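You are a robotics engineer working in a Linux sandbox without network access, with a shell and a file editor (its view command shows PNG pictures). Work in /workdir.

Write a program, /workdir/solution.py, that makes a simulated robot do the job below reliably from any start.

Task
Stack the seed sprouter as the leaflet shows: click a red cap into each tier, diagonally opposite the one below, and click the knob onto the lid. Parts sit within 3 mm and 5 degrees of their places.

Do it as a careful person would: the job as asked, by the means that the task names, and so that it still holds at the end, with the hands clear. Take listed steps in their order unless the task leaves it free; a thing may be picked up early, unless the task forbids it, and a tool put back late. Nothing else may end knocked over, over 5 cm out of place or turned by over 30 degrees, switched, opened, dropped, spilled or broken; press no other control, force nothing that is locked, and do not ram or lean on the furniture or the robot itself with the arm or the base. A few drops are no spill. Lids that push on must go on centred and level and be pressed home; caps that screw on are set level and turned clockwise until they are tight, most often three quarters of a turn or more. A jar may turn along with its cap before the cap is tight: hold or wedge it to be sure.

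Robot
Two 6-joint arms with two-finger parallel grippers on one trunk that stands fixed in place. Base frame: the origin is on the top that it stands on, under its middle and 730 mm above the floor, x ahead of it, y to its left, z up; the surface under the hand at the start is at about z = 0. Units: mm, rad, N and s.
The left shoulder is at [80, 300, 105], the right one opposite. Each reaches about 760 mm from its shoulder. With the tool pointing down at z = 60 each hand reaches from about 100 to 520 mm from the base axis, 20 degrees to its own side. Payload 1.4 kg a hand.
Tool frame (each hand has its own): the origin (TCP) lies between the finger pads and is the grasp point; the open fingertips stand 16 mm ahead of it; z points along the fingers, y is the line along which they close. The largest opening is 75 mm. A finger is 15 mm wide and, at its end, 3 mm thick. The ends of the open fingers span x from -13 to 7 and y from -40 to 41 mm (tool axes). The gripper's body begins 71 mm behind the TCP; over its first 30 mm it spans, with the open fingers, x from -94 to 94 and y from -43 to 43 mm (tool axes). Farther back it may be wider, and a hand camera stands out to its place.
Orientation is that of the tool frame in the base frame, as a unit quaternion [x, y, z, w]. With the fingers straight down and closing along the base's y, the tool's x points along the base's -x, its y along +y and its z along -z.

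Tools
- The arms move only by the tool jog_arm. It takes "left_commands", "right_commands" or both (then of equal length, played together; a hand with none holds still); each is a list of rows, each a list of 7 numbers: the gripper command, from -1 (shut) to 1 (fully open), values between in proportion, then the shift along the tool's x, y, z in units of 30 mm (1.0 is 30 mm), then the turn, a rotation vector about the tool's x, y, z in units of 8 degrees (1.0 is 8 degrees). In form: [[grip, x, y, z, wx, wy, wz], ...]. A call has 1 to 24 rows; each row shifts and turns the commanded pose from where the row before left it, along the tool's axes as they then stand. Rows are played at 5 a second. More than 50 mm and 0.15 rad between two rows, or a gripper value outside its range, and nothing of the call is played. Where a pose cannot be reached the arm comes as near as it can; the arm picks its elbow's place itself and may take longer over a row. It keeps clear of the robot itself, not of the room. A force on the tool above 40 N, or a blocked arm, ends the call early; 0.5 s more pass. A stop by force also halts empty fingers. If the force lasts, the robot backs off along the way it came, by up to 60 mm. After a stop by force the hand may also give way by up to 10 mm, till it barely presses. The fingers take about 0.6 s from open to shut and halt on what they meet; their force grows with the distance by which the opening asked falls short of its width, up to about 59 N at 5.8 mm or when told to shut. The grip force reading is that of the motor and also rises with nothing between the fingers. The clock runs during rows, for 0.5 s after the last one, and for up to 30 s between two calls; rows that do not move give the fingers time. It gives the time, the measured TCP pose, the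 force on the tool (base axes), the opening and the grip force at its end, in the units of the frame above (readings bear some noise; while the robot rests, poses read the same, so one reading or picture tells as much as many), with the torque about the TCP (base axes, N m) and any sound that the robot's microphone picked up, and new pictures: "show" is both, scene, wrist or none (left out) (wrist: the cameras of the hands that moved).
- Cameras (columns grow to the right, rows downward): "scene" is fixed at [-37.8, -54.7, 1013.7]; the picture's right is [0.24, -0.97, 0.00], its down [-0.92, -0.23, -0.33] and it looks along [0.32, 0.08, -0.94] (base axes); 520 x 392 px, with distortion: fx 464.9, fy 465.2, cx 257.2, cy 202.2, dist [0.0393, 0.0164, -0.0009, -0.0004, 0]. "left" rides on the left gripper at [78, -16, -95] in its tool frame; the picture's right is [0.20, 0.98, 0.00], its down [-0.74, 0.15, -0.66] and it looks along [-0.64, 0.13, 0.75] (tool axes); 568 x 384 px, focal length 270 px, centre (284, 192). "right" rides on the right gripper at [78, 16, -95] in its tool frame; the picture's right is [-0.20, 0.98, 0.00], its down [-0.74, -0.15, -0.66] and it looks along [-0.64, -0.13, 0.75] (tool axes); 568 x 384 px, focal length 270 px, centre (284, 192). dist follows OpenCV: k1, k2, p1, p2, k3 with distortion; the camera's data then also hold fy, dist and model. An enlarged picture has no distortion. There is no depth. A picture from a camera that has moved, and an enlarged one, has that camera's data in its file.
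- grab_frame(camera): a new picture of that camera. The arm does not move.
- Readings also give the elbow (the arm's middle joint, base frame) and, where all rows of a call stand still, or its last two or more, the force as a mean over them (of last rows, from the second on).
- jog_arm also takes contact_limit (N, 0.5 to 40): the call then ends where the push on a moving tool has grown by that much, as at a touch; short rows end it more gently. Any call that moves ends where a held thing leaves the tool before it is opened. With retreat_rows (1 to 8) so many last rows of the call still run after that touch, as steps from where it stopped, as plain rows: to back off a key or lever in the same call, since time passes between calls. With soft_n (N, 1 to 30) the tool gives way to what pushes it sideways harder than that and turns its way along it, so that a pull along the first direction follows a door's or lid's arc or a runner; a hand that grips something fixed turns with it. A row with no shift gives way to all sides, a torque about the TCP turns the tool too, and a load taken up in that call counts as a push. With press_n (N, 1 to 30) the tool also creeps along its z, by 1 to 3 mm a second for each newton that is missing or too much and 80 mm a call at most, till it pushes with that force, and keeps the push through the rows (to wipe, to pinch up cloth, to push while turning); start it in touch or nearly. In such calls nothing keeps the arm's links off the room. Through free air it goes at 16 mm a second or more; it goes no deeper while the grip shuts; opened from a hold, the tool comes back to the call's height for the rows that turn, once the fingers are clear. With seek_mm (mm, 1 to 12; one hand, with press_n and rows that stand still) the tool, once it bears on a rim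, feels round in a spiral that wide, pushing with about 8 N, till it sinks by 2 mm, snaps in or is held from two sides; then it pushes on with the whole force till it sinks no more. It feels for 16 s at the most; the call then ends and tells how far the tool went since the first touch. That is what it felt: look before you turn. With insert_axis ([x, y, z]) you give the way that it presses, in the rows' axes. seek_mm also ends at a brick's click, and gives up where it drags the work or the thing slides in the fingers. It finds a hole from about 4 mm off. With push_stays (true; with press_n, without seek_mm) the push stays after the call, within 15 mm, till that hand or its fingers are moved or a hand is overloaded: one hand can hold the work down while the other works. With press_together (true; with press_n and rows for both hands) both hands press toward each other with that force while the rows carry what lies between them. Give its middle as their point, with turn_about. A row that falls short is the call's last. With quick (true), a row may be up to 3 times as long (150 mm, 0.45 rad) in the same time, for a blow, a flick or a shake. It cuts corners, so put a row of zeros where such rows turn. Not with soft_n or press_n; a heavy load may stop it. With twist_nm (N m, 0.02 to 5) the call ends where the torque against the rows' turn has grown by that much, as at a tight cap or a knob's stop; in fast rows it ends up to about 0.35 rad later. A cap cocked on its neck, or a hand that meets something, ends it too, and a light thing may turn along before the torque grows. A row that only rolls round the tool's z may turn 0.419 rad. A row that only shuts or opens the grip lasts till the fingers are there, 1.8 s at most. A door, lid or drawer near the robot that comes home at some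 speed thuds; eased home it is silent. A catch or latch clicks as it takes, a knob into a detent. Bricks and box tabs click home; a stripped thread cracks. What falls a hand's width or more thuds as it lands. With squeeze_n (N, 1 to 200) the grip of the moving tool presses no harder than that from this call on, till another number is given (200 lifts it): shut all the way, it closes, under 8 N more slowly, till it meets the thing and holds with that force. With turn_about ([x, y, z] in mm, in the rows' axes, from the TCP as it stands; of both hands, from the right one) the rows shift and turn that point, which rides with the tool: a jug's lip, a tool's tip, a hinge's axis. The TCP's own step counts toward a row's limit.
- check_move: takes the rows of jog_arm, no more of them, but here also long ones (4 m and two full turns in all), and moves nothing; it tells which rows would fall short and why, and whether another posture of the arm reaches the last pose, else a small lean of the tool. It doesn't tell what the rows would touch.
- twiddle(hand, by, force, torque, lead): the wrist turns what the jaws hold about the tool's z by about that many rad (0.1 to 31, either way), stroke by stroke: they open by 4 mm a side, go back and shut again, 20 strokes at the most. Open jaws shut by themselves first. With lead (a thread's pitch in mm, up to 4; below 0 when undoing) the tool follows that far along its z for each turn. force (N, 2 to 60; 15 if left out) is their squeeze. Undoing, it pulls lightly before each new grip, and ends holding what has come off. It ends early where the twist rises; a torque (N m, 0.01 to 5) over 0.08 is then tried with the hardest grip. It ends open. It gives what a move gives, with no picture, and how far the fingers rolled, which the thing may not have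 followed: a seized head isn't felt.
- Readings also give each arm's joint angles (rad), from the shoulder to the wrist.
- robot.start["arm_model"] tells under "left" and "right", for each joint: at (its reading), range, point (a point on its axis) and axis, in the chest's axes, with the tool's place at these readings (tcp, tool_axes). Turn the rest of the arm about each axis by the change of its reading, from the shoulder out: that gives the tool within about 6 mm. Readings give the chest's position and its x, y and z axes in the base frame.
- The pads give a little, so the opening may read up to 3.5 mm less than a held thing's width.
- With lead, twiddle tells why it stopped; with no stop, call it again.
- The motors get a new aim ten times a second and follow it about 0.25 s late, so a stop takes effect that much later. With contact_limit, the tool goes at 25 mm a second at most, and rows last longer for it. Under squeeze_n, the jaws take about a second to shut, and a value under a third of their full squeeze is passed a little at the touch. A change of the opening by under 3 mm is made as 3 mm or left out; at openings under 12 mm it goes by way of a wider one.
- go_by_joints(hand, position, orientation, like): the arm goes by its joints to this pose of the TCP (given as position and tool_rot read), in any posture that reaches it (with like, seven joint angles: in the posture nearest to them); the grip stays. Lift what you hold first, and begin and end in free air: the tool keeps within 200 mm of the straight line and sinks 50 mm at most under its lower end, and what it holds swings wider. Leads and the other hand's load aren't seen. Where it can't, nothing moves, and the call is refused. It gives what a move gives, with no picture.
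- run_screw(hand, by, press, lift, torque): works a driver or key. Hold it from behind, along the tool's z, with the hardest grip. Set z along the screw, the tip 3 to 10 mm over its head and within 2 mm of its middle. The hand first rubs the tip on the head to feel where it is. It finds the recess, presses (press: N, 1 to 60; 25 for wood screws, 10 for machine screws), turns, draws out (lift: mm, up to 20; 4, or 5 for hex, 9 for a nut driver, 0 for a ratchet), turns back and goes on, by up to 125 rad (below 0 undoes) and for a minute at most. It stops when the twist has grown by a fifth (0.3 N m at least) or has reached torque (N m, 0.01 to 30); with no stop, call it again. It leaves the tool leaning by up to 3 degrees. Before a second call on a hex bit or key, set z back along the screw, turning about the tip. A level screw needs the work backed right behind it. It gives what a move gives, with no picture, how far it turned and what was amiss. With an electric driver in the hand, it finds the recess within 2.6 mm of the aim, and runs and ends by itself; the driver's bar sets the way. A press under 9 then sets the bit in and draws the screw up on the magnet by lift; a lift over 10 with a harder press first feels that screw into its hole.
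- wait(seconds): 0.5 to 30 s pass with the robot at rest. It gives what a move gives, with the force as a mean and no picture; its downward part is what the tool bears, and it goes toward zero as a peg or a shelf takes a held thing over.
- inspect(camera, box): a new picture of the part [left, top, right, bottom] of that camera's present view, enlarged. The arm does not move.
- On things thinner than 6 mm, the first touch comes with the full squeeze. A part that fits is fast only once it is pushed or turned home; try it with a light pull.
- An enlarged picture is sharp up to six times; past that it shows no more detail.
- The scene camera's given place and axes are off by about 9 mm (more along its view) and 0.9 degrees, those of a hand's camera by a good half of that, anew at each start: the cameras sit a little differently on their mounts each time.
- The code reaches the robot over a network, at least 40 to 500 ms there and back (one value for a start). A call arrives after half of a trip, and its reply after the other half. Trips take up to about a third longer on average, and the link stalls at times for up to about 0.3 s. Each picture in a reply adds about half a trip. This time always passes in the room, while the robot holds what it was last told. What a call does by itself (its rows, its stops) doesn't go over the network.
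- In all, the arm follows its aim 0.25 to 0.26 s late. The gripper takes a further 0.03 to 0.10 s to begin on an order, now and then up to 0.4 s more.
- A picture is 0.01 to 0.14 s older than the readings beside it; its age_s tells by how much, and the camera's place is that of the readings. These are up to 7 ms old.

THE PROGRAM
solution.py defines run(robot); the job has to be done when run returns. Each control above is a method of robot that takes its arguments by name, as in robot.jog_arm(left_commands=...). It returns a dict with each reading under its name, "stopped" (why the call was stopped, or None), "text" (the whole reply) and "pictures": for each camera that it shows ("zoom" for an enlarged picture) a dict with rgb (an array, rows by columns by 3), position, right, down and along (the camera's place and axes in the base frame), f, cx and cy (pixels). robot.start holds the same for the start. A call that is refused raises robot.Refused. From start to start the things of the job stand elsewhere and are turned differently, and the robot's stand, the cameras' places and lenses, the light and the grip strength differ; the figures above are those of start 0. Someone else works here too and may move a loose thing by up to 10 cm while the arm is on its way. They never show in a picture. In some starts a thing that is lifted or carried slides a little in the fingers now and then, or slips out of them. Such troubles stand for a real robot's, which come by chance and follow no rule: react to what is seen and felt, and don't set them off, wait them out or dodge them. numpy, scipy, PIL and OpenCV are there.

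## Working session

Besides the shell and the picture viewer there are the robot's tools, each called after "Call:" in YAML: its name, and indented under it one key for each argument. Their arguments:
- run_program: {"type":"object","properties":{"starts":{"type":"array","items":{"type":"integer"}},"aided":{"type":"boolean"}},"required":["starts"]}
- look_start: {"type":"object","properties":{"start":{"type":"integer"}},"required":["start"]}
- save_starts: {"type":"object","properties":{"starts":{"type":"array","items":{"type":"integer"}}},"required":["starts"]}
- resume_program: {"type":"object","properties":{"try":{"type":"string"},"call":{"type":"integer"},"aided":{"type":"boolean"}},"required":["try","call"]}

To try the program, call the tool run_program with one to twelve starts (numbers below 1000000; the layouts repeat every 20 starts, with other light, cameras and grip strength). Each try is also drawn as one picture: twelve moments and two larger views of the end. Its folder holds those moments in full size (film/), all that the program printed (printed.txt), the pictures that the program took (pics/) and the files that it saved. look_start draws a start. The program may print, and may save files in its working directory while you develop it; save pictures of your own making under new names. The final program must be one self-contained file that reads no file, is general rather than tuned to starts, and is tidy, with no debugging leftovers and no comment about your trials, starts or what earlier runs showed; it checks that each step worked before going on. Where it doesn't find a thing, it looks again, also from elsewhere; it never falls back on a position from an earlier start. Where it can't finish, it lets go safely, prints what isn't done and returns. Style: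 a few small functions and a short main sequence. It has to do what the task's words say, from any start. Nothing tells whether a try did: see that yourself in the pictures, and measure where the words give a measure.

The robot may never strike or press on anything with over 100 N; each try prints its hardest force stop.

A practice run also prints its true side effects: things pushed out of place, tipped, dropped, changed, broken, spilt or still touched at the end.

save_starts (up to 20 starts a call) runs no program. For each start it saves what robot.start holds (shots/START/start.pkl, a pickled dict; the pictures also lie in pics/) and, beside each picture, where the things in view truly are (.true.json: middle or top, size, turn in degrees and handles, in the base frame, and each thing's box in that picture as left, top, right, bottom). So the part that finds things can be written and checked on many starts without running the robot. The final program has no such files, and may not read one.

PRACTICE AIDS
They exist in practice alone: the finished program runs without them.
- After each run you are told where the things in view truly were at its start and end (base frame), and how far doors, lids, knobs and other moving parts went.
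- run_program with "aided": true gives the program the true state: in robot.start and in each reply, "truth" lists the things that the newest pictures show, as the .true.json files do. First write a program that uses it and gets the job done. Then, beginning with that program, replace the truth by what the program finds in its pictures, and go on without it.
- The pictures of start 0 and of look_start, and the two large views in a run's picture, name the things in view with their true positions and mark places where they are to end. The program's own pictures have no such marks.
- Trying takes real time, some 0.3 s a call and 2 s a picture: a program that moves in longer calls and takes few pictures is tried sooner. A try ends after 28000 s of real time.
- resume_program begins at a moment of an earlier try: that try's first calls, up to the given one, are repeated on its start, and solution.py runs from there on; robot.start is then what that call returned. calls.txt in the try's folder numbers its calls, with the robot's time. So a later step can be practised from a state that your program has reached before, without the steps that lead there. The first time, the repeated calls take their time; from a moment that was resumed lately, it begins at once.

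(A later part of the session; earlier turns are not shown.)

```bash
cd /workdir && cat src/e_survey.py src/f_look.py
```

```text
# ---------------------------------------------------------------- finding things

def blobs(view, name, smallest, largest, z):
    """Patches of a colour whose size in mm fits: their places at level z, and their masks."""
    mask = cv2.morphologyEx((view.colour(name) & ~view.hand()).astype(np.uint8), cv2.MORPH_OPEN, np.ones((3, 3)))
    count, labels, stats, centres = cv2.connectedComponentsWithStats(mask)
    places = view.ground(centres + 0.5, z)
    depth = apply(inv(view.camera), places)[:, 2]
    slant = (view.camera[2, 3] - z) / np.maximum(depth, 1)
    size = np.sqrt(stats[:, cv2.CC_STAT_AREA] * np.minimum(1 / slant, 1)) * depth / view.f
    extent = stats[:, 2:4].min(1) * depth / view.f
    return [(places[i], labels == i) for i in range(1, count)
            if smallest < size[i] < largest and extent[i] < 1.6 * largest and on_table(places[i])]


def on_table(place):
    return 50 < place[0] < 640 and abs(place[1]) < 740


def standing(view, pose, level):
    """Whether a fitted pose is one of a big part that stands at about this level."""
    pose = view.camera @ pose
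    return on_table(pose[:3, 3]) and abs(pose[2, 3] - level) < 40 and lean(pose) < radians(20)


def find_tiers(view, level=BOARD):
    """Poses of the tiers in a picture, from the stripes that their ribs make."""
    image, half, step = view.brightness(), 360, 1.5
    plane = move(*view.ground(np.array([FRAME[0] / 2, FRAME[1] / 3]), level + RIB_Z))
    flat = view.rectify(image, inv(view.camera) @ plane, half, step)
    down, right = np.gradient(np.nan_to_num(blur(flat, 0.8) - blur(flat, 2)))
    slope = (right + 1j * down) ** 2 / (right ** 2 + down ** 2 + 2)
    stripes = blur(slope.real, 16) + 1j * blur(slope.imag, 16)
    strength, found = np.abs(stripes), []
    for row, column in np.argwhere((strength > 0.2) & (strength == ndimage.maximum_filter(strength, 61))):
        guess = plane @ move(column * step - half, row * step - half, -RIB_Z) @ turn('z', (np.angle(stripes[row, column]) + pi) / 2)
        if on_table(guess[:3, 3]):
            pose, share = fit_tier(view, align_ribs(view, image, inv(view.camera) @ guess), True, image)
            if share > 0.55 and standing(view, pose, level):
                found.append(('tier', pose, share))
    return found


def find_yellow(view, level=BOARD):
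    """Poses of the base and the lid in a picture."""
    found = []
    for place, mask in blobs(view, 'base', 85, 185, level + 15):
        (x, y), _, angle = cv2.minAreaRect(view.ground(np.c_[columns, rows] + 0.5, level + 18)[:, :2].astype(np.float32))
        guess = inv(view.camera) @ move(x, y) @ turn('z', radians(angle))
        kind, (pose, share) = 'lid', fit_outline(view, guess @ move(z=level), 'lid', 14)
        if len(hole_marks(view, pose, 4)[0]) < 20:
            kind, (pose, share) = 'base', fit_outline(view, guess, 'base', 14)
        if share > 0.65 and standing(view, pose, level):
            found.append((kind, pose, share))
    return found


def fingertips(view):
    """Rays to the tips of the open fingers, which are dull and dark."""
    rgb = blur(view.rgb, 1)
    value, chroma = rgb.max(-1), np.ptp(rgb, axis=-1)
    level = np.median(value[view.hand()]) + 35
    labels = cv2.connectedComponents(cv2.morphologyEx(
        ((value < level) & (chroma < 25)).astype(np.uint8), cv2.MORPH_OPEN, np.ones((3, 3))))[1]
    rays = []
    for half in np.split(np.arange(FRAME[0]), 2):
        low = np.bincount(labels[-40:, half].ravel(), minlength=2)[1:].argmax() + 1
        rows, columns = np.nonzero(labels[:, half] == low) if (labels[:, half] == low).any() else ([0], [0])
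        top = np.less(rows, np.min(rows) + 5)
        rays.append((np.array([half[columns][top].mean() + 0.5, np.min(rows)]) - view.centre) / view.f)
    return np.array(rays)


# ---------------------------------------------------------------- calibration

TIP_WIDTH = 60
TIPS = np.array([[6.5, -TIP_WIDTH / 2 - 1, 15.5], [6.5, TIP_WIDTH / 2 + 1, 15.5]])


def calibrate(arms, sights, flat):
    """Fit joint offsets, camera mounts and the parts' poses to (view, pose, part) sightings.

    Parts in flat are known to rest level on the table or a board."""
    parts = list(dict.fromkeys(part for _, _, part in sights))
    starts = np.array([part.pose for part in parts])
    which = [parts.index(part) for _, _, part in sights]
    owner = np.array([arms.index(view.arm) for view, _, _ in sights])
    reads = np.array([view.read for view, _, _ in sights])
    seen = np.array([like(pose, inv(view.camera) @ part.pose, part.kind) for view, pose, part in sights])
    doubt = np.array([(0.3 + (pose[2, 3] / 300) ** 2 * FOCAL / view.f) for view, pose, _ in sights])[:, None]
    level = np.array([[part in flat] for part in parts])
    floors = np.where((starts[:, 2, 3] > BOARD / 2) & [part.kind != 'base' for part in parts], BOARD, 0)
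    spread = np.r_[radians([1.5] * 5 + [3]), [6] * 3, radians([0.5] * 3), 1.5, 1.5]

    def misses(x):
        steps = x[28:].reshape(-1, 6) * np.repeat([1, 0.01], 3)
        poses = starts @ np.array([twist(step) for step in steps])
        found, cameras = [x[:28]], np.zeros_like(seen)
        for i, arm in enumerate(arms):
            errors = x[14 * i:14 * i + 14] * spread
            arm.offset, arm.mount = errors[:6], arm.told_mount @ twist(errors[6:12])
            cameras[owner == i] = move(*errors[12:]) @ forward(arm.side, reads[owner == i] + arm.offset) @ arm.mount
            tips = apply(inv(arm.mount), TIPS)
            found.append((tips[:, :2] - arm.tips * tips[:, 2:]).ravel() / 0.15)
        for part, pose in zip(parts, poses):
            part.pose = pose
        error = inv(poses[which]) @ cameras @ seen
        found.append((np.c_[error[:, :3, 3], 130 * error[:, [2, 0, 1], [1, 2, 0]]] / doubt).ravel())
        found.append((np.c_[poses[:, 2, 3] - floors, 130 * poses[:, :2, 2]] * level / 0.2).ravel())
        return np.concatenate(found)

    x = np.concatenate([np.r_[arm.offset, untwist(inv(arm.told_mount) @ arm.mount), 0, 0] / spread for arm in arms])
    x = np.r_[x, np.zeros(6 * len(parts))]
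    for scale in (100, 10, 4, 2, 2, 2):
        miss = misses(x)
        slope = np.array([misses(x + step) - miss for step in 1e-4 * np.eye(len(x))]) / 1e-4
        weighted = slope / np.where(np.arange(len(miss)) < 28, 1, 1 + (miss / scale) ** 2)
        x -= np.linalg.solve(weighted @ slope.T, weighted @ miss)
    misses(x)


# ---------------------------------------------------------------- mapping

CELL = 3
MAP = np.stack(np.meshgrid(np.arange(-120, 720, CELL), np.arange(-780, 600, CELL), [0.], indexing='ij'), -1)[:, :, 0]


def map_colours(world, views):
    """The pictures' votes on which spots are table, board and paper."""
    votes = np.zeros((3,) + MAP.shape[:2], np.float32)
    for view in views:
        camera = view.camera
        hidden = view.hand() | view.cover([apply(inv(camera) @ part.pose, piece * [1.05, 1.05, 1])
                                           for part in world.parts for piece in SOLIDS[part.kind]])
        weight = (200 / norm(MAP - camera[:3, 3], axis=-1)) ** 4
        for i, (name, z) in enumerate((('table', 0), ('board', BOARD), ('paper', 0))):
            mask = (view.colour(name) & ~hidden).astype(np.float32)
            votes[i] += weight * np.nan_to_num(view.sample(mask, view.pixels(apply(inv(camera), MAP + [0, 0, z]))))
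    return votes / (votes.sum(0) + 1e-3)


def find_boards(table, wood):
    """Poses of the two boards: rectangles of wood with green table all round."""
    found, centre = [], np.array(table.shape[::-1]) / 2
    inner, outer = (tuple(((2 * np.array(BOARD_HALVES[::-1]) + rim) // CELL | 1).tolist()) for rim in (0, 40))
    for angle in np.arange(-45, 135, 1.5):
        turned = cv2.getRotationMatrix2D(centre, angle, 1) + [[0, 0, 300 - centre[0]], [0, 0, 300 - centre[1]]]
        brown, green = (cv2.warpAffine(image, turned, (600, 600)) for image in (wood, table))
        score = (cv2.boxFilter(brown - 2 * green, -1, inner, normalize=False)
                 + cv2.boxFilter(green - brown, -1, outer, normalize=False) * 3
                 - cv2.boxFilter(green - brown, -1, inner, normalize=False) * 3)
        score = cv2.warpAffine(score, turned, table.shape[::-1], flags=cv2.WARP_INVERSE_MAP | cv2.INTER_LINEAR)
        found.append((score, angle))
    scores, boards = np.array([score for score, _ in found]), []
    for _ in range(2):
        i, row, column = np.unravel_index(scores.argmax(), scores.shape)
        boards.append(move(*MAP[row, column]) @ turn('z', -radians(found[i][1])))
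        scores[:, norm(MAP - MAP[row, column], axis=-1) < 240] = -1
    return boards


def find_leaflet(paper):
    """Foot line and ends of the leaflet: the wide white patch that hides the far table."""
    x, y, _ = np.moveaxis(MAP, -1, 0)
    white = cv2.morphologyEx(((paper > 0.75) & (x > 300)).astype(np.uint8), cv2.MORPH_OPEN, np.ones((5, 5)))
    _, labels, stats, _ = cv2.connectedComponentsWithStats(white)
    if len(stats) < 2 or stats[1:, cv2.CC_STAT_WIDTH].max() * CELL < 300:
        return None
    sheet = labels == 1 + stats[1:, cv2.CC_STAT_WIDTH].argmax()
    foot = x[sheet].min()
    front = y[sheet & (x < foot + 25)]
    unseen = max(LEAFLET_WIDTH - np.ptp(front), 0) + 3
    return foot - 3, front.min() - unseen, front.max() + unseen


def map_table(world, views):
    table, wood, paper = map_colours(world, views)
    world.boards, world.leaflet, world.table = find_boards(table, wood), find_leaflet(paper) or world.leaflet, 0


def on_colour(view, mask):
    """Whether a patch has table, board or lid most of the way round it."""
    near, far = (cv2.dilate(mask.astype(np.uint8), np.ones((n, n))) for n in (5, 11))
    return (view.colour('table') | view.colour('board') | view.colour('lid'))[far > near].mean() > 0.55


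def spot_small(view, kind):
    """Places of what looks like a cap or the knob in a picture."""
    if kind == 'cap':
        return [place for place, _ in blobs(view, 'cap', 11, 34, BOARD + 7)]
    return [place for place, mask in blobs(view, 'paper', 17, 40, BOARD + 7) if on_colour(view, mask)]


def find_small(world, views, kind):
    """Places of caps or of the knob on which the pictures agree, the surest first."""
    seen = [(place, view) for view in views for place in spot_small(view, kind) if world.distance(place, world.parts) > 0]
    found = []
    while seen:
        places = np.array([place for place, _ in seen])
        weights = np.array([(300 / norm(place - view.camera[:3, 3])) ** 4 for place, view in seen])
        near = norm(places[:, None] - places, axis=-1) < 17
        group = near[(near @ weights).argmax()]
        found.append((group.sum(), np.average(places[group], 0, weights[group])))
        seen = [s for s, taken in zip(seen, group) if not taken]
    return sorted(found, key=lambda f: -f[0])


def gather(world, views):
    """Sightings of the big parts in these pictures; the parts join the world."""
    found = [(kind, view, pose, share / norm(pose[:3, 3]) ** 2) for view in views
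             for kind, pose, share in find_tiers(view) + find_yellow(view)]
    sights = []
    for kind, view, pose, _ in sorted(found, key=lambda f: -f[3]):
        placed = view.camera @ pose
        near = [p for p in world.parts if p.kind not in ROUND and norm(p.pose[:2, 3] - placed[:2, 3]) < 95]
        if not near and len(world.loose(kind)) < NEEDED[kind]:
            near = [Part(kind, placed)]
            world.parts += near
        if near and near[0].kind == kind and norm(pose[:3, 3]) < 520:
            sights.append((view, pose, near[0]))
    return sights


# ---------------------------------------------------------------- looking

def photograph(arm, points=None, margin=12):
    """A picture of the whole view, or enlarged to show these points."""
    low, size = np.zeros(2), FRAME
    if points is not None:
        seen = apply(inv(arm.tool @ arm.mount), points)
        pixels = FRAME / 2 + FOCAL * seen[:, :2] / seen[:, 2:]
        size = FRAME * np.clip(((np.ptp(pixels, axis=0) + 2 * margin * FOCAL / seen[:, 2].mean()) / FRAME).max(), 0.2, 1)
        low = np.clip((pixels.min(0) + pixels.max(0) - size) / 2, 0, FRAME - size)
    return View(arm, arm.robot.inspect(camera=arm.name, box=np.r_[low, low + size].astype(int).tolist())['pictures']['zoom'])


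def corners(part):
    return apply(part.pose, np.concatenate(SOLIDS[part.kind]))


def viewpoints(arm, part, distances):
    """Joints from which the camera has a free and steep view of a part, and the directions toward it."""
    yaw, tilt, sway, distance = grid(radians(np.arange(0, 360, 15)), radians(np.arange(-30, 41, 10)), radians([-15, 0, 15]), distances)
    tools = pointing_down(yaw, tilt) @ turn('x', sway)
    ray = arm.mount[:3, :3] @ [0, -0.35 if part.kind in ROUND else -0.25, 1]
    rays = tools[:, :3, :3] @ (ray / norm(ray))
    tools[:, :3, 3] = part.middle - rays * distance[:, None] - tools[:, :3, :3] @ arm.mount[:3, 3]
    seen = apply(inv(tools @ arm.mount), corners(part)[::4])
    framed = (np.abs(seen[..., :2] / seen[..., 2:]) < FRAME / 2 / FOCAL).all((1, 2))
    good = arm.reachable(tools, 0.08) & (rays[:, 2] < -0.6) & framed
    joints, rays, distance = inverse(arm.side, tools[good]), rays[good], distance[good]
    sight = part.middle - rays[:, None] * (np.linspace(0.25, 1, 12) * distance[:, None])[..., None]
    good = (arm.room(joints) > MARGIN + 4) & (arm.world.distance(sight, (part, arm.held)).min(1) > 8)
    return joints[good], rays[good]


def sweep(arm, swings, shape):
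    """Pictures from high up, as the arm swings round."""
    for swing in swings:
        arm.grip = -1.
        arm.travel(np.r_[swing, shape])
        yield photograph(arm)


def overview(arm):
    """Sweep over the arm's half of the table, out and back."""
    yield from sweep(arm, (-0.9, -0.45, -0.05, 0.35, 0.75, 1.15), (-0.25, 1.82, 1.38, 1.95, -1.8))
    yield from sweep(arm, (0.45, -0.05, -0.55, -1.05), (0, 1.6, 1.38, 1.15, 1.8))


def study(arm, parts):
    """Sightings of big parts from very different postures, and of the arm's own fingertips."""
    sights, used = [], []
    for part in parts:
        joints = viewpoints(arm, part, (200, 240, 290))[0]
        for turn_number in range(4 if len(joints) else 0):
            novelty = norm((joints[:, None] - np.array(used[-6:] or [arm.joints])) * [1, 1, 1, 1, 1.5, 0.5], axis=-1).min(1)
            used.append(joints[novelty.argmax()])
            arm.travel(used[-1])
            view = photograph(arm, corners(part), 20)
            pose, share = fit(view, part, inv(view.camera) @ part.pose, 12)
            if share > 0.6:
                sights.append((view, pose, part))
    return sights


def know_own_hand(arm, views):
    """Set the white balance by the grey fingers and note where their tips show."""
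    grey = np.median([np.median(view.raw[view.hand()], 0) for view in views], 0)
    arm.balance = np.float32(grey.mean() / grey)
    arm.open(TIP_WIDTH)
    tips = []
    for swing in (0.1, 0.35, 0.6):
        arm.travel(np.array([swing, -0.1, 1.8, 1.38, 1.3, 0.9]))
        tips.append(fingertips(photograph(arm, apply(arm.tool, TIPS), 22)))
    arm.tips = np.median(tips, 0)


def survey(world):
    """Find everything and calibrate both arms on the big parts."""
    arms, views = world.arms, []
    for arm in arms:
        own = list(overview(arm))
        know_own_hand(arm, own)
        views += own
    sights = gather(world, views)
    calibrate(arms, sights, world.loose('base'))
    flat = [p for p in world.parts if lean(p.pose) < radians(3)]
    calibrate(arms, sights, flat)
    map_table(world, views)
    for arm in arms:
        arm.grip = -1.
        sights += study(arm, sorted(flat, key=lambda p: norm(p.pose[:2, 3] - [60, 300 * arm.side]))[:3])
        calibrate(arms, sights, flat)
    map_table(world, views)
    for kind in ROUND:
        world.parts += [Part(kind, move(*place[:2], 5)) for _, place in find_small(world, views, kind)[:NEEDED[kind]]]
    for kind, count in NEEDED.items():
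        world.parts += [Part(kind, NOWHERE) for _ in range(count - len(world.loose(kind)))]
```

```bash
cd /workdir && cat src/g_plan.py src/h_find.py src/i_handle.py src/j_main.py
```

```text
# ---------------------------------------------------------------- choosing grips

THICKNESS = {'tier': WALL, 'lid': 2 * PEG, 'cap': 18, 'knob': 30}
GRIP_Z = {'tier': 26, 'lid': LID_TOP + 6.5, 'cap': 13, 'knob': 20}
PAD, WIDE, NARROW, HOVER = 12, 24, 10, 35
Move = namedtuple('Move', 'score arm start grip width target rough', defaults=[-9] + [None] * 5 + [False])


def upright(pose):
    return lean(pose) < radians(12)


def spins(count):
    return turn('z', np.arange(count) * 2 * pi / count)


def slant(tools):
    return pi - lean(tools)


def grips(kind, pose):
    """Tool poses, in a part's frame, in which the fingers can hold it."""
    if kind == 'tier':
        wall, flip, tilt = grid(np.arange(4) * pi / 2, (0, pi), radians(np.arange(-40, 41, 5)))
        found = turn('z', wall) @ move(y=HALF - WALL / 2) @ pointing_down(flip, tilt)
    else:
        found = pointing_down(*grid(radians(np.arange(0, 360, 15 if kind == 'lid' else 180)), radians(np.arange(-180, 180, 4))))
    return move(z=GRIP_Z[kind]) @ found[slant(pose @ found) < radians(51)] @ move(z=-PAD)


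def rough_grips(part):
    """Grips from any side, for a small part in a tight place; it turns as the fingers shut."""
    yaw, tilt, sway = grid(radians(np.arange(0, 360, 10)), radians(np.arange(-30, 31, 10)), radians(np.arange(-24, 25, 8)))
    return inv(part.pose) @ move(*part.middle) @ pointing_down(yaw, tilt) @ turn('x', sway) @ move(z=2 - PAD)


def rate(arm, tools, width, ignore=()):
    """How well the arm can work at these tool poses and above them: up to 1, under 0 not at all."""
    joints = inverse(arm.side, np.stack([tools, move(z=HOVER) @ tools]))
    score = np.minimum((slack(joints - arm.offset).min(0) - 0.03) / 0.15, 1) - 2 * (slant(tools) > radians(51))
    good = score > 0
    things, floor = arm.clearance(joints[:, good], width, ignore)
    score[good] = np.min([score[good], things.min(0) / 7, floor[0] / 3 + 0.5], axis=0)
    return score


def best_move(arm, part, targets, merits, rough=False):
    """The best grip, and target, for taking a part to one of these poses."""
    kind, best = part.kind, Move()
    starts = part.pose @ spins(24 if kind in ROUND and abs(part.pose[2, 2]) > 0.95 and not rough else 1)
    choices = rough_grips(part) if rough else grips(kind, part.pose)
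    thickness = 1.2 * HEIGHT[kind] if rough else THICKNESS[kind]
    for gap, handicap in ((WIDE, 0), (NARROW, 0.35)):
        first = rate(arm, starts[:, None] @ choices, thickness + gap, [part] * (kind != 'tier'))
        usable = np.argsort(-first.max(0))[:min((first.max(0) > 0).sum(), 40 if rough else 400)]
        if len(usable) and len(targets) and best.score < 0.7 - handicap:
            found, start = choices[usable], starts[first.argmax(0)[usable]]
            tools = targets[:, None] @ found
            scores = np.minimum(rate(arm, tools, thickness + NARROW, [part]), first.max(0)[usable])
            scores = np.where(scores > 0, scores + merits[:, None] - 1 - handicap - 0.4 * rough, -9)
            scores -= 0.2 * (slant(tools) + slant(start @ found))
            i, j = np.unravel_index(scores.argmax(), scores.shape)
            if scores[i, j] > best.score:
                best = Move(scores[i, j], arm, start[j], found[j], thickness + gap, targets[i], rough)
    return best


def reach(arm, places):
    return norm(places[..., :2] - [60, 300 * arm.side], axis=-1)


def spots(arms, part, count=12):
    """Flat and free places for a part that these arms reach, and how good they are."""
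    world, size = arms[0].world, RADIUS[part.kind]
    places = np.stack(grid(np.arange(110, 470, 15), np.arange(-520, 480, 15), [0.]), -1)
    places[:, 2], edge = world.floor(places), world.board_distance(places)
    merit = np.min([np.maximum(-edge - 0.6 * size, edge - size - 3) / 25,
                    (world.distance(places + [0, 0, 11], [part]) - size - 3) / (15 if size > 20 else 50)]
                   + [np.minimum(reach(a, places) - 130, 600 - reach(a, places)) / 120 for a in arms], axis=0).clip(None, 1)
    merit -= norm(places - part.middle, axis=1) / 3000
    rank, chosen = merit.copy(), []
    while len(chosen) < count and rank.max() > 0:
        chosen.append(rank.argmax())
        rank[norm(places - places[chosen[-1]], axis=1) < 45] = 0
    return places[chosen], merit[chosen]


def resting(arm, part, leans, next_arm, next_grips, next_scores, rough=False):
    """The best way to set a part down at one of these leans, so that next_arm can go on with one of next_grips."""
    places, merits = spots([arm, next_arm], part)
    if not len(places) or not len(next_grips):
        return Move()
    tilts = turn('y', radians([90 * round(leans[0] / 90), *leans]))
    tilts[:, 2, 3] = -apply(tilts, np.concatenate(SOLIDS[part.kind]))[..., 2].min(1)
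    targets = move(*places.T)[:, None, None] @ spins(18)[:, None] @ tilts
    onward = rate(next_arm, targets[:, :, :1] @ next_grips, THICKNESS[part.kind] + WIDE, [part])
    onward = np.minimum(merits[:, None], np.minimum(onward, next_scores).max(-1))
    merits = onward[..., None] - radians(np.subtract(leans, leans[0]))
    return best_move(arm, part, targets[onward > 0, 1:].reshape(-1, 4, 4), merits[onward > 0].ravel(), rough)


def plan(arms, part, goals):
    """A part's next move, and whether it is the last: onto the stack, else to where it stands handier."""
    kind, near = part.kind, [arm for arm in arms if reach(arm, part.middle) < 680]
    merit = {arm: min(((480 if kind in ROUND else 620) - reach(arm, goals[0, :3, 3])) / 100, 1) for arm in arms}
    merit = {arm: value - min(max(merit.values()) - 1, 0) for arm, value in merit.items()}

    def best(moves):
        return max([Move(), *moves], key=lambda m: m.score)

    def last_grips(arm):
        found = grips(kind, np.eye(4))
        scores = np.minimum(rate(arm, goals[:, None] @ found, THICKNESS[kind] + NARROW, [part]).max(0), merit[arm])
        return arm, found[scores > 0], scores[scores > 0]

    def handing(leans):
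        return best(resting(arm, part, leans, *last_grips(builder)) for arm in near for builder in arms)

    ready = kind not in ROUND or upright(part.pose)
    if ready:
        first = best(best_move(arm, part, goals, np.full(len(goals), merit[arm])) for arm in near if merit[arm] > 0)
        second = first if first.score > 0.4 else handing((0,))
    else:
        first = handing((5, 12, 19))
        steep = move(z=GRIP_Z[kind]) @ pointing_down([0, pi], radians([60, -46])) @ move(z=-PAD)
        second = first if first.score > -0.2 else best(
            resting(arm, part, (90, 100, 108), arm, steep, 1, rough) for arm in near for rough in (False, True))
    if first.score > max(second.score - (0.4 if ready else 1), -3):
        return first, ready
    return second, False


# ---------------------------------------------------------------- keeping track of the parts

def measure(arm, part, guess, reach=4):
    """The pose of a part that shows from here about where it is expected, or None."""
    view = photograph(arm, apply(guess, np.concatenate(SOLIDS[part.kind])), reach + 8)
    pose, share = fit(view, part, inv(view.camera) @ guess, reach)
    wrong_end = part.kind == 'cap' and part is not arm.held and open_end(view, pose) < 0
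    return view.camera @ pose if share > (0.35 if part.kind == 'tier' else 0.6) and not wrong_end else None


def confirm(arm, part, reach):
    """Measure a part from where the hand is."""
    pose = measure(arm, part, part.pose, reach)
    if pose is None:
        part.known = False
        raise Trouble('the %s is not where it was' % part.kind)
    arm.world.update(part, pose)


def visit(arm, part, distances, count, liking=lambda: np.zeros(3)):
    """Take the camera to up to count viewpoints of a part, each from another side."""
    earlier = []
    for _ in range(count):
        joints, rays = viewpoints(arm, part, distances)
        if not len(joints):
            return
        cost = np.abs(joints - arm.joints).sum(1) + sum(40 * np.maximum(rays @ ray - 0.8, 0) for ray in earlier)
        best = (cost - 15 * np.minimum(np.abs(rays @ liking()), 0.65)).argmin()
        arm.grip = -1.
        arm.travel(joints[best])
        earlier.append(rays[best])
        yield len(earlier)


def unclaimed(view, part, place):
    """Whether no other known part accounts for something that shows at this place."""
    eye = view.camera[:3, 3]
    ray = (place - eye) / norm(place - eye)
    others = [p for p in view.arm.world.parts if p is not part and p.kind == part.kind and (p.known or p.kind in ROUND)]
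    if part.kind in ROUND:
        return all(norm(np.cross(p.middle - eye, ray)) > (12 if p.known else 5) for p in others)
    return all(norm((p.pose[:3, 3] - place) * [1, 1, 4]) > 80 for p in others)


def examine_round(arm, part):
    """Find out how a cap or the knob lies, from two sides or more."""
    kind, costs, axis, sure = part.kind, 0, np.zeros(3), part.kind == 'knob'
    for number in visit(arm, part, (150, 180, 220), 5, lambda: axis * (not sure)):
        view = photograph(arm, corners(part), 25)
        patches = [p for p in blobs(view, kind, RADIUS[kind], 3 * RADIUS[kind], part.middle[2]) if unclaimed(view, part, p[0])]
        cost, poses = match_axes(view, kind, *min(patches, key=lambda p: norm(p[0] - part.middle))) if patches else ([1], 0)
        if np.min(cost) > 0.06:
            if number > 1 and not axis.any():
                break
            continue
        pose, share = fit_outline(view, inv(view.camera) @ poses[(costs + cost).argmin()], kind, 2)
        end, placed = open_end(view, pose) if kind == 'cap' else 0, view.camera @ pose
        costs, sure = costs + cost + (end * AXES[:, :3, 2] @ placed[:3, 2] < 0), sure or end != 0
        part.pose = axial(placed @ move(z=HEIGHT[kind]) @ turn('y', pi) if end < 0 else placed)
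        if sure and share > 0.75 and abs(axis @ placed[:3, 2]) > 0.95:
            return part.pose
        axis = placed[:3, 2]
    return None


def examine(world, part):
    """Measure a part from close by, with the nearer arm if it can."""
    for arm in sorted(world.arms, key=lambda arm: reach(arm, part.middle)):
        if not len(viewpoints(arm, part, (220,))[0]):
            continue
        poses = [examine_round(arm, part)] if part.kind in ROUND else (
            measure(arm, part, part.pose, 12) for _ in visit(arm, part, (220, 260, 310), 2))
        pose = next((pose for pose in poses if pose is not None), None)
        if pose is not None:
            world.update(part, pose)
        break
    return part.known


def candidates(view, part, level):
    """Rough poses of what could be the part in a picture."""
    if part.kind in ROUND:
        places = [view.arm.world.landing(view.camera[:3, 3], place) for place in spot_small(view, part.kind)]
        return [move(*place) @ move(z=-HEIGHT[part.kind] / 2) for place in places if unclaimed(view, part, place)]
    found = (find_tiers if part.kind == 'tier' else find_yellow)(view, level)
    poses = [view.camera @ pose for kind, pose, _ in found if kind == part.kind]
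    return [pose for pose in poses if unclaimed(view, part, pose[:3, 3])]


def searching(world, part):
    """Wide pictures: first of where the part was, then of the whole table."""
    spot = Part('cap', move(*part.pose[:3, 3]))
    arms = sorted(world.arms, key=lambda arm: reach(arm, spot.middle))
    for _ in visit(arms[0], spot, (300, 350), 3):
        yield photograph(arms[0])
    for arm in arms:
        yield from overview(arm)


def locate(world, part):
    """Measure a part where it was last seen; if it is not there, search for it."""
    if examine(world, part):
        return
    last, tried = part.pose, []
    for view in searching(world, part):
        for pose in candidates(view, part, last[2, 3] if part in world.stack[1:] else BOARD):
            if sum(norm(pose[:3, 3] - place) < 15 for place in tried) < 2:
                tried.append(pose[:3, 3])
                world.update(part, pose)
                part.known = False
                if examine(world, part):
                    return
    world.update(part, last)
    part.known = False
    raise Trouble('a %s is not to be found' % part.kind)


# ---------------------------------------------------------------- handling

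SQUEEZE = {'tier': 30, 'lid': 40, 'cap': 40, 'knob': 40}
ENTRY = {'tier': FOOT, 'lid': FOOT, 'cap': 15, 'knob': 10}      # how far a part sinks into its seat


def holding(arm):
    return arm.width > 0.6 * THICKNESS[arm.held.kind]


def check_grip(arm):
    if not holding(arm):
        raise Trouble('the fingers do not hold the %s' % arm.held.kind)


def check_hold(arm):
    """Measure how the part sits in the fingers."""
    check_grip(arm)
    for reach in (3, 6):
        pose = measure(arm, arm.held, arm.tool @ arm.hold, reach)
        if pose is not None:
            arm.hold = inv(arm.tool) @ pose
            return
    raise Trouble('the %s has shifted in the fingers' % arm.held.kind)


def pick(part, how):
    arm, part.pose = how.arm, how.start
    arm.open(how.width)
    arm.go(move(z=HOVER) @ part.pose @ how.grip)
    confirm(arm, part, 4 if part.kind in ROUND else 8)
    tool = part.pose @ how.grip
    if norm(untwist(inv(how.start @ how.grip) @ tool) / np.repeat([12, 0.3], 3)) > 1:
        raise Trouble('the %s has moved' % part.kind)
    arm.line(tool)
    arm.settle(tool)
    arm.held, part.known = part, False
    arm.hold = inv(arm.tool) @ part.pose
    arm.hold[1, 3] -= apply(arm.hold @ how.grip, [0, 0, PAD])[1]
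    arm.open(0, squeeze_n=SQUEEZE[part.kind])
    check_grip(arm)
    arm.line(move(z=HOVER) @ tool)
    check_grip(arm)


def lower(arm, tool, entry=3):
    """Come straight down to a pose until something bears the hand; gives the height above the pose."""
    arm.line(move(z=entry + 4) @ tool)
    arm.settle(move(z=entry + 4) @ tool, 0.5)
    for z in np.arange(entry + 1.5, -9, -2.5):
        short = arm.step(move(z=z) @ tool, 0)[2]
        if short > 4.5:
            break
    return z + short


def release(arm):
    """Let go where the hand is, and rise."""
    part, tool = arm.held, arm.tool
    arm.step(tool, 0)
    part.pose, arm.held = tool @ arm.hold, None
    arm.open(arm.width + NARROW + 2)
    arm.line(move(z=HOVER) @ tool)


def set_down(arm, tool):
    arm.go(move(z=HOVER) @ tool)
    check_grip(arm)
    lower(arm, tool)
    release(arm)


def seats(world, kind):
    """The poses in which a part sits right on the stack."""
    top = world.top
    if kind in ROUND:
        return top.pose @ (move(*NOZZLE, RIB_Z) if kind == 'cap' else move(z=LID_TOP + 1)) @ spins(24)
    return top.pose @ move(z=HEIGHT[top.kind] - FOOT) @ (turn('z', [pi]) if kind == top.kind else spins(4))


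def rub(arm, depth):
    """Slide the held part round on the edge where it has landed, until it has sunk by depth."""
    landed = arm.tool
    for radius in (0, 2, 3.5, 5, 6.5):
        circle = np.r_[ring(radius, 0)[::6], ring(radius / 2, 0)[::12]] if radius else []
        arm.jog(arm.rows([arm.bearing(move(*shift) @ landed, 5) for shift in circle]))
        arm.send(arm.bearing(landed, 6))
        if landed[2, 3] - arm.tool[2, 3] > depth:
            return True
    return False


def seat(arm):
    """Lower the held part into its seat; gives the seat."""
    world, part, entry = arm.world, arm.held, ENTRY[arm.held.kind]
    for _ in range(3):
        check_hold(arm)
        if part.kind in ROUND:
            confirm(arm, world.top, 8)
        goals = seats(world, part.kind)
        tools = goals @ inv(arm.hold)
        best = np.abs(tools[:, :3, :3] - arm.tool[:3, :3]).sum((1, 2)).argmin()
        if not arm.reachable(tools[best], 0.01) or lean(inv(arm.tool) @ tools[best]) > 0.35:
            raise Trouble('the %s sits askew in the fingers' % part.kind)
        if lower(arm, tools[best], entry) > entry / 2 and rub(arm, 4):
            arm.line(move(*(arm.tool - tools[best])[:2, 3], -3) @ tools[best], 4, 0)
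        if arm.tool[2, 3] - tools[best][2, 3] < entry / 2:
            return goals[best]
        arm.line(move(z=HOVER) @ tools[best])
    world.top.known = False
    raise Trouble('the %s does not go into its seat' % part.kind)


def click(arm, snaps):
    """Press the held part ever harder until it is heard to snap in."""
    tool = arm.tool
    for force in range(8, 40, 3):
        arm.send(arm.bearing(tool, force))
        if arm.snaps > snaps:
            return arm.step(move(z=-2) @ tool, 0)
    arm.line(move(z=HOVER) @ tool)
    raise Trouble('the %s does not click' % arm.held.kind)


def mount(part, how):
    """Take a part to the stack, put it in its place and see that it sits there."""
    arm, world, snaps = how.arm, how.arm.world, how.arm.snaps
    hover = inv(world.top.pose) @ move(z=HOVER) @ how.target @ how.grip
    if part.kind not in ROUND and norm(part.middle - world.top.middle) > 90:
        arm.open(how.width)
        look = how.target @ how.grip @ move(20, 0, -40)
        arm.go(look if arm.reachable(look) else world.top.pose @ hover)
        confirm(arm, world.top, 8)
    pick(part, how)
    arm.go(world.top.pose @ hover)
    goal = seat(arm)
    if part.kind in ROUND:
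        click(arm, snaps)
    release(arm)
    if part.kind not in ROUND:
        confirm(arm, part, 8)
        error = inv(goal) @ part.pose
        if norm(error[:2, 3]) > 8 or error[2, 3] > 3 or lean(error) > radians(2) or abs(heading(error)) > 0.1:
            raise Trouble('the %s does not sit right' % part.kind)
    measured, part.pose, part.known = part.pose, goal, True
    world.stack.append(part)
    if part.kind not in ROUND:
        world.update(part, measured)


def put_aside(arm):
    """Set the held part down on a free spot."""
    part, pose = arm.held, arm.tool @ arm.hold
    part.pose = pose
    if lean(pose) < radians(45):
        pose = levelled(pose)
    pose = move(*-pose[:3, 3]) @ pose
    pose[2, 3] = -apply(pose, np.concatenate(SOLIDS[part.kind]))[:, 2].min()
    places, merits = spots([arm], part)
    tools = move(*places.T)[:, None] @ spins(24) @ pose @ inv(arm.hold)
    scores = np.minimum(rate(arm, tools, arm.width + NARROW, [part]), merits[:, None])
    if not (scores > 0).any():
        raise Trouble('there is no place for the %s' % part.kind)
    set_down(arm, tools.reshape(-1, 4, 4)[scores.argmax()])


def recover(arm):
    """After trouble: get the hand empty and up."""
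    arm.regain()
    if arm.held and not holding(arm):
        eye = arm.tool @ arm.hold
        below = arm.world.landing(eye[:3, 3] + [0, 0, 100], eye[:3, 3] * [1, 1, 0] + [0, 0, 16])
        arm.held.pose = move(*below - [0, 0, 11]) @ turn('z', heading(eye))
        arm.held = None
    if arm.room(arm.joints) < 10 and arm.reachable(move(z=HOVER) @ arm.tool):
        arm.line(move(z=HOVER) @ arm.tool)
    if arm.held:
        put_aside(arm)


# ---------------------------------------------------------------- the job

ORDER = ['tier', 'cap', 'tier', 'cap', 'tier', 'cap', 'lid', 'knob']


def persist(world, step, *arguments):
    """Repeat a step until it reports success."""
    for _ in range(12):
        try:
            if step(world, *arguments):
                return
        except Trouble as trouble:
            print('Trying again, as', trouble)
            for arm in world.arms:
                recover(arm)
    raise Trouble('too many tries')


def take_stock(world):
    """Look closely at every part; the base starts the stack."""
    for part in world.parts:
        examine(world, part)
    base = world.loose('base')[0]
    if not base.known:
        locate(world, base)
    base.pose = levelled(base.pose)
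    world.stack.append(base)
    return True


def add(world, kind):
    """One move toward putting a part of this kind on the stack; true once it is there."""
    for part in [world.top] + world.loose(kind):
        if not part.known:
            locate(world, part)
    options = [(*plan(world.arms, part, seats(world, kind)), part) for part in world.loose(kind)]
    how, last, part = max(options, key=lambda option: option[0].score + 0.5 * option[1] - 0.5 * option[0].rough)
    if how.arm is None:
        raise Trouble('there is no way to grip a %s' % kind)
    if last:
        mount(part, how)
    else:
        pick(part, how)
        set_down(how.arm, how.target @ how.grip)
    return last
```

```bash
cd /workdir && for f in dev/dbg.py dev/main.py dev/go.sh dev/mk.sh dev/sum.sh dev/lib.py dev/ov.py dev/ed.py; do echo "## $f"; cat $f; done; ls runs | tail -20; ls runs/026_start60
```

```text
## dev/dbg.py

import pickle,time
LOG=[];TAG=['']
_photograph=photograph
def photograph(arm,points=None,margin=12):
    return _photograph(arm,points,margin)
class Spy:
    def __init__(s,robot): s.robot=robot;s.start=robot.start;s.Refused=robot.Refused;s.calls=0;s.arms={};s.truth=robot.start.get('truth');s.last=robot.start
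    def __getattr__(s,n):
        def f(**k):
            s.calls+=1;r=getattr(s.robot,n)(**k)
            if r.get('truth'): s.truth=r['truth']
            if 'time' in r: s.last=r
            if n=='inspect' and k['camera'] in s.arms:
                a=s.arms[k['camera']]
                LOG.append(dict(tag=sys._getframe(3).f_code.co_name+TAG[0],arm=a.name,read=a.read.copy(),width=a.width,pic=r['pictures']['zoom'],truth=r.get('truth'),call=s.calls,
                    offset=a.offset.copy(),mount=a.mount.copy(),balance=a.balance,tips=a.tips,parts=[(p.kind,p.pose.copy()) for p in a.world.parts],held=a.held and (a.held.kind,a.hold.copy())))
            extra=[l for l in r.get('text','').split('\n') if l and not l.startswith(('time','left','right','chest'))]
            if extra and n!='inspect' and extra!=['heard: snap']: print('  [call',s.calls,n,'says:',' | '.join(extra)[:300],[k for k in r if not k.startswith(('time','left_','right_','chest','truth','text','stopped','pictures'))],']')
            if r.get('stopped'): print('  [call',s.calls,n,'stopped:',r['stopped'],']')
            return r
        return f
import sys
def save(): pickle.dump(LOG,open('log.pkl','wb'))
NAMES={'sprouter base':'base','sprouting tier':'tier','sprouter lid':'lid','siphon cap':'cap','sprouter knob':'knob'}
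def truth_of(robot,part):
    c=[t for t in (robot.truth or []) if NAMES.get(t['name'])==part.kind]
    return min(c,key=lambda t:norm(part.middle-t['centre'])) if c else None
def dump_state(name,robot,world,arms):
    pickle.dump(dict(calls=robot.calls,parts=[dict(p.__dict__) for p in world.parts],stack=[world.parts.index(p) for p in world.stack],world={k:v for k,v in world.__dict__.items() if k not in('parts','arms','stack')},
      arms=[{k:(world.parts.index(v) if k=='held' and v else v) for k,v in a.__dict__.items() if k not in('robot','world','reply')} for a in arms]),open(name,'wb'))
    print('state',name,'at call',robot.calls)
def load_state(name,robot,world,arms):
    S=pickle.load(open(name,'rb'));world.__dict__.update(S['world']);robot.calls=S['calls']
    for d in S['parts']:
        p=Part(d['kind'],d['pose']);p.__dict__.update(d);world.parts.append(p)
    world.stack=[world.parts[i] for i in S.get('stack',[])]
    for a,d in zip(arms,S['arms']):
        a.snaps=0;a.__dict__.update(d)
        if a.held is not None: a.held=world.parts[a.held]
def begin(robot,state=None):
    np.set_printoptions(precision=1,suppress=True,linewidth=200)
    robot=Spy(robot);world=World();arms=[Arm(robot,n,world) if not state else Arm.__new__(Arm) for n in SIDES]
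    if state:
        load_state(state,robot,world,arms)
        for a in arms: a.robot,a.world=robot,world;a.note(robot.start) if a.name+'_position' in robot.start else None
    robot.arms={a.name:a for a in arms};world.arms=arms
    return robot,world,arms
def tr(robot,kind,near):
    c=[t for t in (robot.truth or []) if NAMES.get(t['name'])==kind]
    if not c: return None
    t=min(c,key=lambda t:norm(np.array(near)-t['centre']));return t['centre'],t['yaw'],t['tilt'],t['foot_top_z']
def u6(T): return untwist(T)*np.repeat([1,57.3],3)
_measure=measure
def measure(arm,part,guess,reach=4):
    global fit
    f=fit;keep=[]
    def fit(view,*a,**k):
        r=f(view,*a,**k);keep.append(r[1]);LOG[-1]['fit']=(part.kind,r[0]);LOG[-1]['tag']=sys._getframe(3).f_code.co_name+' '+part.kind;return r
    try: P=_measure(arm,part,guess,reach)
    finally: fit=f
    print(f'  [{arm.robot.calls} #{len(LOG)-1}]',sys._getframe(1).f_code.co_name,part.kind,'share %.2f'%keep[-1],None if P is None else np.r_[P[:3,3]-guess[:3,3],u6(inv(guess)@P)[3:]],'w %.1f'%arm.width)
    return P
def say(m,last,part):
    print('PLAN',part.kind,m.arm.name,'%.2f'%m.score,'last' if last else 'lean %.0f'%np.degrees(lean(m.target)),'rough' if m.rough else '','w',m.width,'from',part.middle,'to',m.target[:3,3],'tilts %.0f %.0f'%tuple(-np.degrees(np.arcsin([(m.start@m.grip)[2,0],(m.target@m.grip)[2,0]]))))

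def _wrap(name,show):
    f=globals()[name]
    def g(*a,**k):
        r=f(*a,**k);show(r,*a,**k);return r
    globals()[name]=g
_wrap('plan',lambda r,arms,part,goals: say(*r,part) if r[0].arm else print('PLAN none',part.kind,part.middle))
_wrap('lower',lambda r,arm,tool,entry=3: print(f'  [{arm.robot.calls}] lower {arm.held.kind} rest %.1f'%r,(arm.tool[:3,3]-tool[:3,3])[:2],tr(arm.robot,arm.held.kind,(arm.tool@arm.hold)[:3,3])))
_wrap('examine',lambda r,world,part: print(f'  [{world.arms[0].robot.calls} #{len(LOG)-1}] examine',part.kind,r,part.middle,'lean %.0f yaw %.0f'%tuple(np.degrees([lean(part.pose),heading(part.pose)])),tr(world.arms[0].robot,part.kind,part.middle)))
_wrap('rub',lambda r,arm,d: print(f'  [{arm.robot.calls}] rub',r,tr(arm.robot,arm.held.kind,(arm.tool@arm.hold)[:3,3]),tr(arm.robot,arm.world.top.kind,arm.world.top.middle)))
_bearing=Arm.bearing
def bearing(s,tool,force):
    a=_bearing(s,tool,force);s.robot.pushed=(force,tool,slack(a));return a
Arm.bearing=bearing
_send=Arm.send
def send(s,aim):
    n=s.snaps;_send(s,aim)
    if s.snaps>n and 'pushed' in s.robot.__dict__:
        force,tool,sl=s.robot.pushed;print('    snap at',force,'F',np.array(s.reply[s.name+'_ft_force']),'moved',(s.tool-tool)[:3,3],'slack %.2f'%sl)
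Arm.send=send
## dev/main.py
import builtins,traceback
_out=open('out.txt','w',buffering=1)
def print(*a,**k): builtins.print(*a,**k,file=_out)
def report(robot):
    t=robot.grab_frame(camera='scene').get('truth')
    if not t: return
    B=[x for x in t if x['name']=='sprouter base']
    if not B: return
    b=np.array(B[0]['centre'])
    print('END',' '.join('%s(%d,%d,%d;%d/%d)'%(NAMES[x['name']][0],*(x['centre']-b*[1,1,0]),(x['yaw']-B[0]['yaw']+1)%360-1,x['tilt']) for x in sorted(t,key=lambda x:x['centre'][2]) if x['name'] in NAMES))
def run(robot):
    robot,world,arms=begin(robot,STATE)
    t0=time.process_time()
    try:
        if not STATE: survey(world);dump_state('sv.pkl',robot,world,arms)
        if not world.stack:
            persist(world,take_stock);dump_state('s0.pkl',robot,world,arms)
        for kind in ORDER[len(world.stack)-1:UPTO]:
            print('=====',kind,len(world.stack))
            persist(world,add,kind);dump_state('s%d.pkl'%(len(world.stack)-1),robot,world,arms)
        for a in arms: a.travel(PARKED)
        print('DONE calls',robot.calls,'cpu %.0f'%(time.process_time()-t0));builtins.print('DONE')
    except Trouble as e: print('GAVE UP',e);builtins.print('GAVE UP',len(world.stack),e)
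    except Exception as e: print('CRASH',traceback.format_exc());builtins.print('CRASH',e)
    finally:
        dump_state('end.pkl',robot,world,arms);save();report(robot)
## dev/go.sh
#!/bin/bash
# go.sh [state] [upto]
cd /workdir; S=None; [ -n "$1" ] && [ "$1" != - ] && S="'/workdir/runs/$1'"
echo "STATE=$S;UPTO=${2:-8}" > tmp/cfg.py; dev/mk.sh tmp/cfg.py dev/main.py
## dev/mk.sh
#!/bin/bash
cd /workdir; cat src/*.py dev/dbg.py "$@" > solution.py; python3 -m py_compile solution.py
## dev/sum.sh
#!/bin/bash
cd /workdir; for d in runs/$1_*; do echo "## $d: rubs $(grep -c '] rub' $d/out.txt) moves $(grep -c 'lower' $d/out.txt) snaps $(grep 'snap at' $d/out.txt | awk '{printf $3" "}')"; grep -E 'Trying|GAVE|CRASH|DONE|END|stopped|says|Error|examine.*False' $d/out.txt | cut -c1-${2:-170} | head -${3:-12}; done
## dev/lib.py
import sys,pickle,glob,os
sys.path+=['/workdir/dev']
src=''.join(open(f).read() for f in sorted(glob.glob('/workdir/src/*.py')))
open('/workdir/tmp/full.py','w').write(src)
exec(compile(src,'/workdir/tmp/full.py','exec'))
from show import montage,lab
np.set_printoptions(precision=2,suppress=True,linewidth=200)
def nominal_mount(side):
    import kin;return kin.cam_nom('left' if side>0 else 'right')
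class FakeArm:
    def __init__(s,name):
        s.name=name;s.side=SIDES[name];s.offset=np.zeros(6);s.mount=s.told_mount=nominal_mount(s.side);s.balance=np.ones(3,np.float32);s.held=None
def load(d,arms=None):
    L=pickle.load(open(d+'/log.pkl','rb'));arms=arms or {n:FakeArm(n) for n in SIDES};V=[]
    for e in L:
        if 'pic' not in e: continue
        a=arms[e['arm']];a.read=e['read'];a.width=e['width']
        if 'offset' in e:
            a=FakeArm(e['arm']);a.__dict__.update({k:e[k] for k in('read','width','offset','mount','balance','tips')})
        v=View(a,e['pic']);v.tag=e['tag'];v.e=e;V.append(v)
    return L,arms,V
def draw(v,T,kind,im=None,col=(255,0,255)):
    im=np.ascontiguousarray(v.raw[:,:,::-1]) if im is None else im
    if kind=='tier':
        for y in range(-48,49,8):
            for x in (-48,16 if y in GAP_ROWS else 48):
                p=v.pixels(apply(T,[x,y,RIB_Z]))-.5;cv2.circle(im,tuple(int(k) for k in np.clip(p,-3e3,3e3)*8),6,col,-1,cv2.LINE_AA,3)
    for p in outline(v,T,kind)[1]-.5: cv2.circle(im,tuple(int(k) for k in np.clip(p,-3e3,3e3)*8),4,col,-1,cv2.LINE_AA,3)
    return im
def offline(state):
    S=pickle.load(open(state,'rb'));world=World();world.__dict__.update(S['world']);arms=[]
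    for d in S['parts']:
        p=Part(d['kind'],d['pose']);p.__dict__.update(d);world.parts.append(p)
    for d in S['arms']:
        a=Arm.__new__(Arm);a.__dict__.update(d);a.world=world;arms.append(a)
        if a.held is not None: a.held=world.parts[a.held]
    world.arms=arms;world.stack=[world.parts[i] for i in S.get('stack',[])]
    return world,arms
## dev/ov.py
exec(open('/workdir/dev/lib.py').read())
L,arms,V=load(sys.argv[1]);want=sys.argv[2].split(',');ims=[]
for i,v in enumerate(V):
    if str(i) in want or 'all' in want or any(not w.isdigit() and w in v.tag for w in want):
        im=lab(v.raw,f'{i} {v.arm.name[0]} {v.tag}')
        if 'fit' in v.e: draw(v,v.e['fit'][1],v.e['fit'][0],im,(255,255,0))
        if len(sys.argv)>5: im[cv2.morphologyEx(v.hand().astype(np.uint8),cv2.MORPH_GRADIENT,np.ones((2,2)))>0]=(0,255,0)
        ims.append(im)
montage(ims,int(sys.argv[3]) if len(sys.argv)>3 else 3,scale=float(sys.argv[4]) if len(sys.argv)>4 else 0.8)
## dev/ed.py
def sub(p,a,b,n=1):
    p='/workdir/'+p;s=open(p).read();assert s.count(a)>=1,(p,a);assert n==0 or s.count(a)==1,('many',p,a);open(p,'w').write(s.replace(a,b))
def fn(p,name,new,indent=''):
    """replace a function"""
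    import re
    p='/workdir/'+p;s=open(p).read()
    m=re.search(r'^%sdef %s\(.*?(?=\n+(?:%s(?:def |@|class )|[A-Za-z#])|\Z)'%(indent,name,indent),s,re.S|re.M);assert m,name
    open(p,'w').write(s[:m.start()]+new.strip('\n')+(s[m.end():] or '\n'))
017_start42
018_start42
019_start42
020_start42
021_start42
022_start42
023_start42
024_start42
025_start42
026_start60
026_start61
026_start63
026_start64
026_start65
026_start66
026_start67
026_start68
026_start69
026_start70
027_start64
calls.txt
end.pkl
film
film.png
log.pkl
out.txt
pics
printed.txt
solution.py
```

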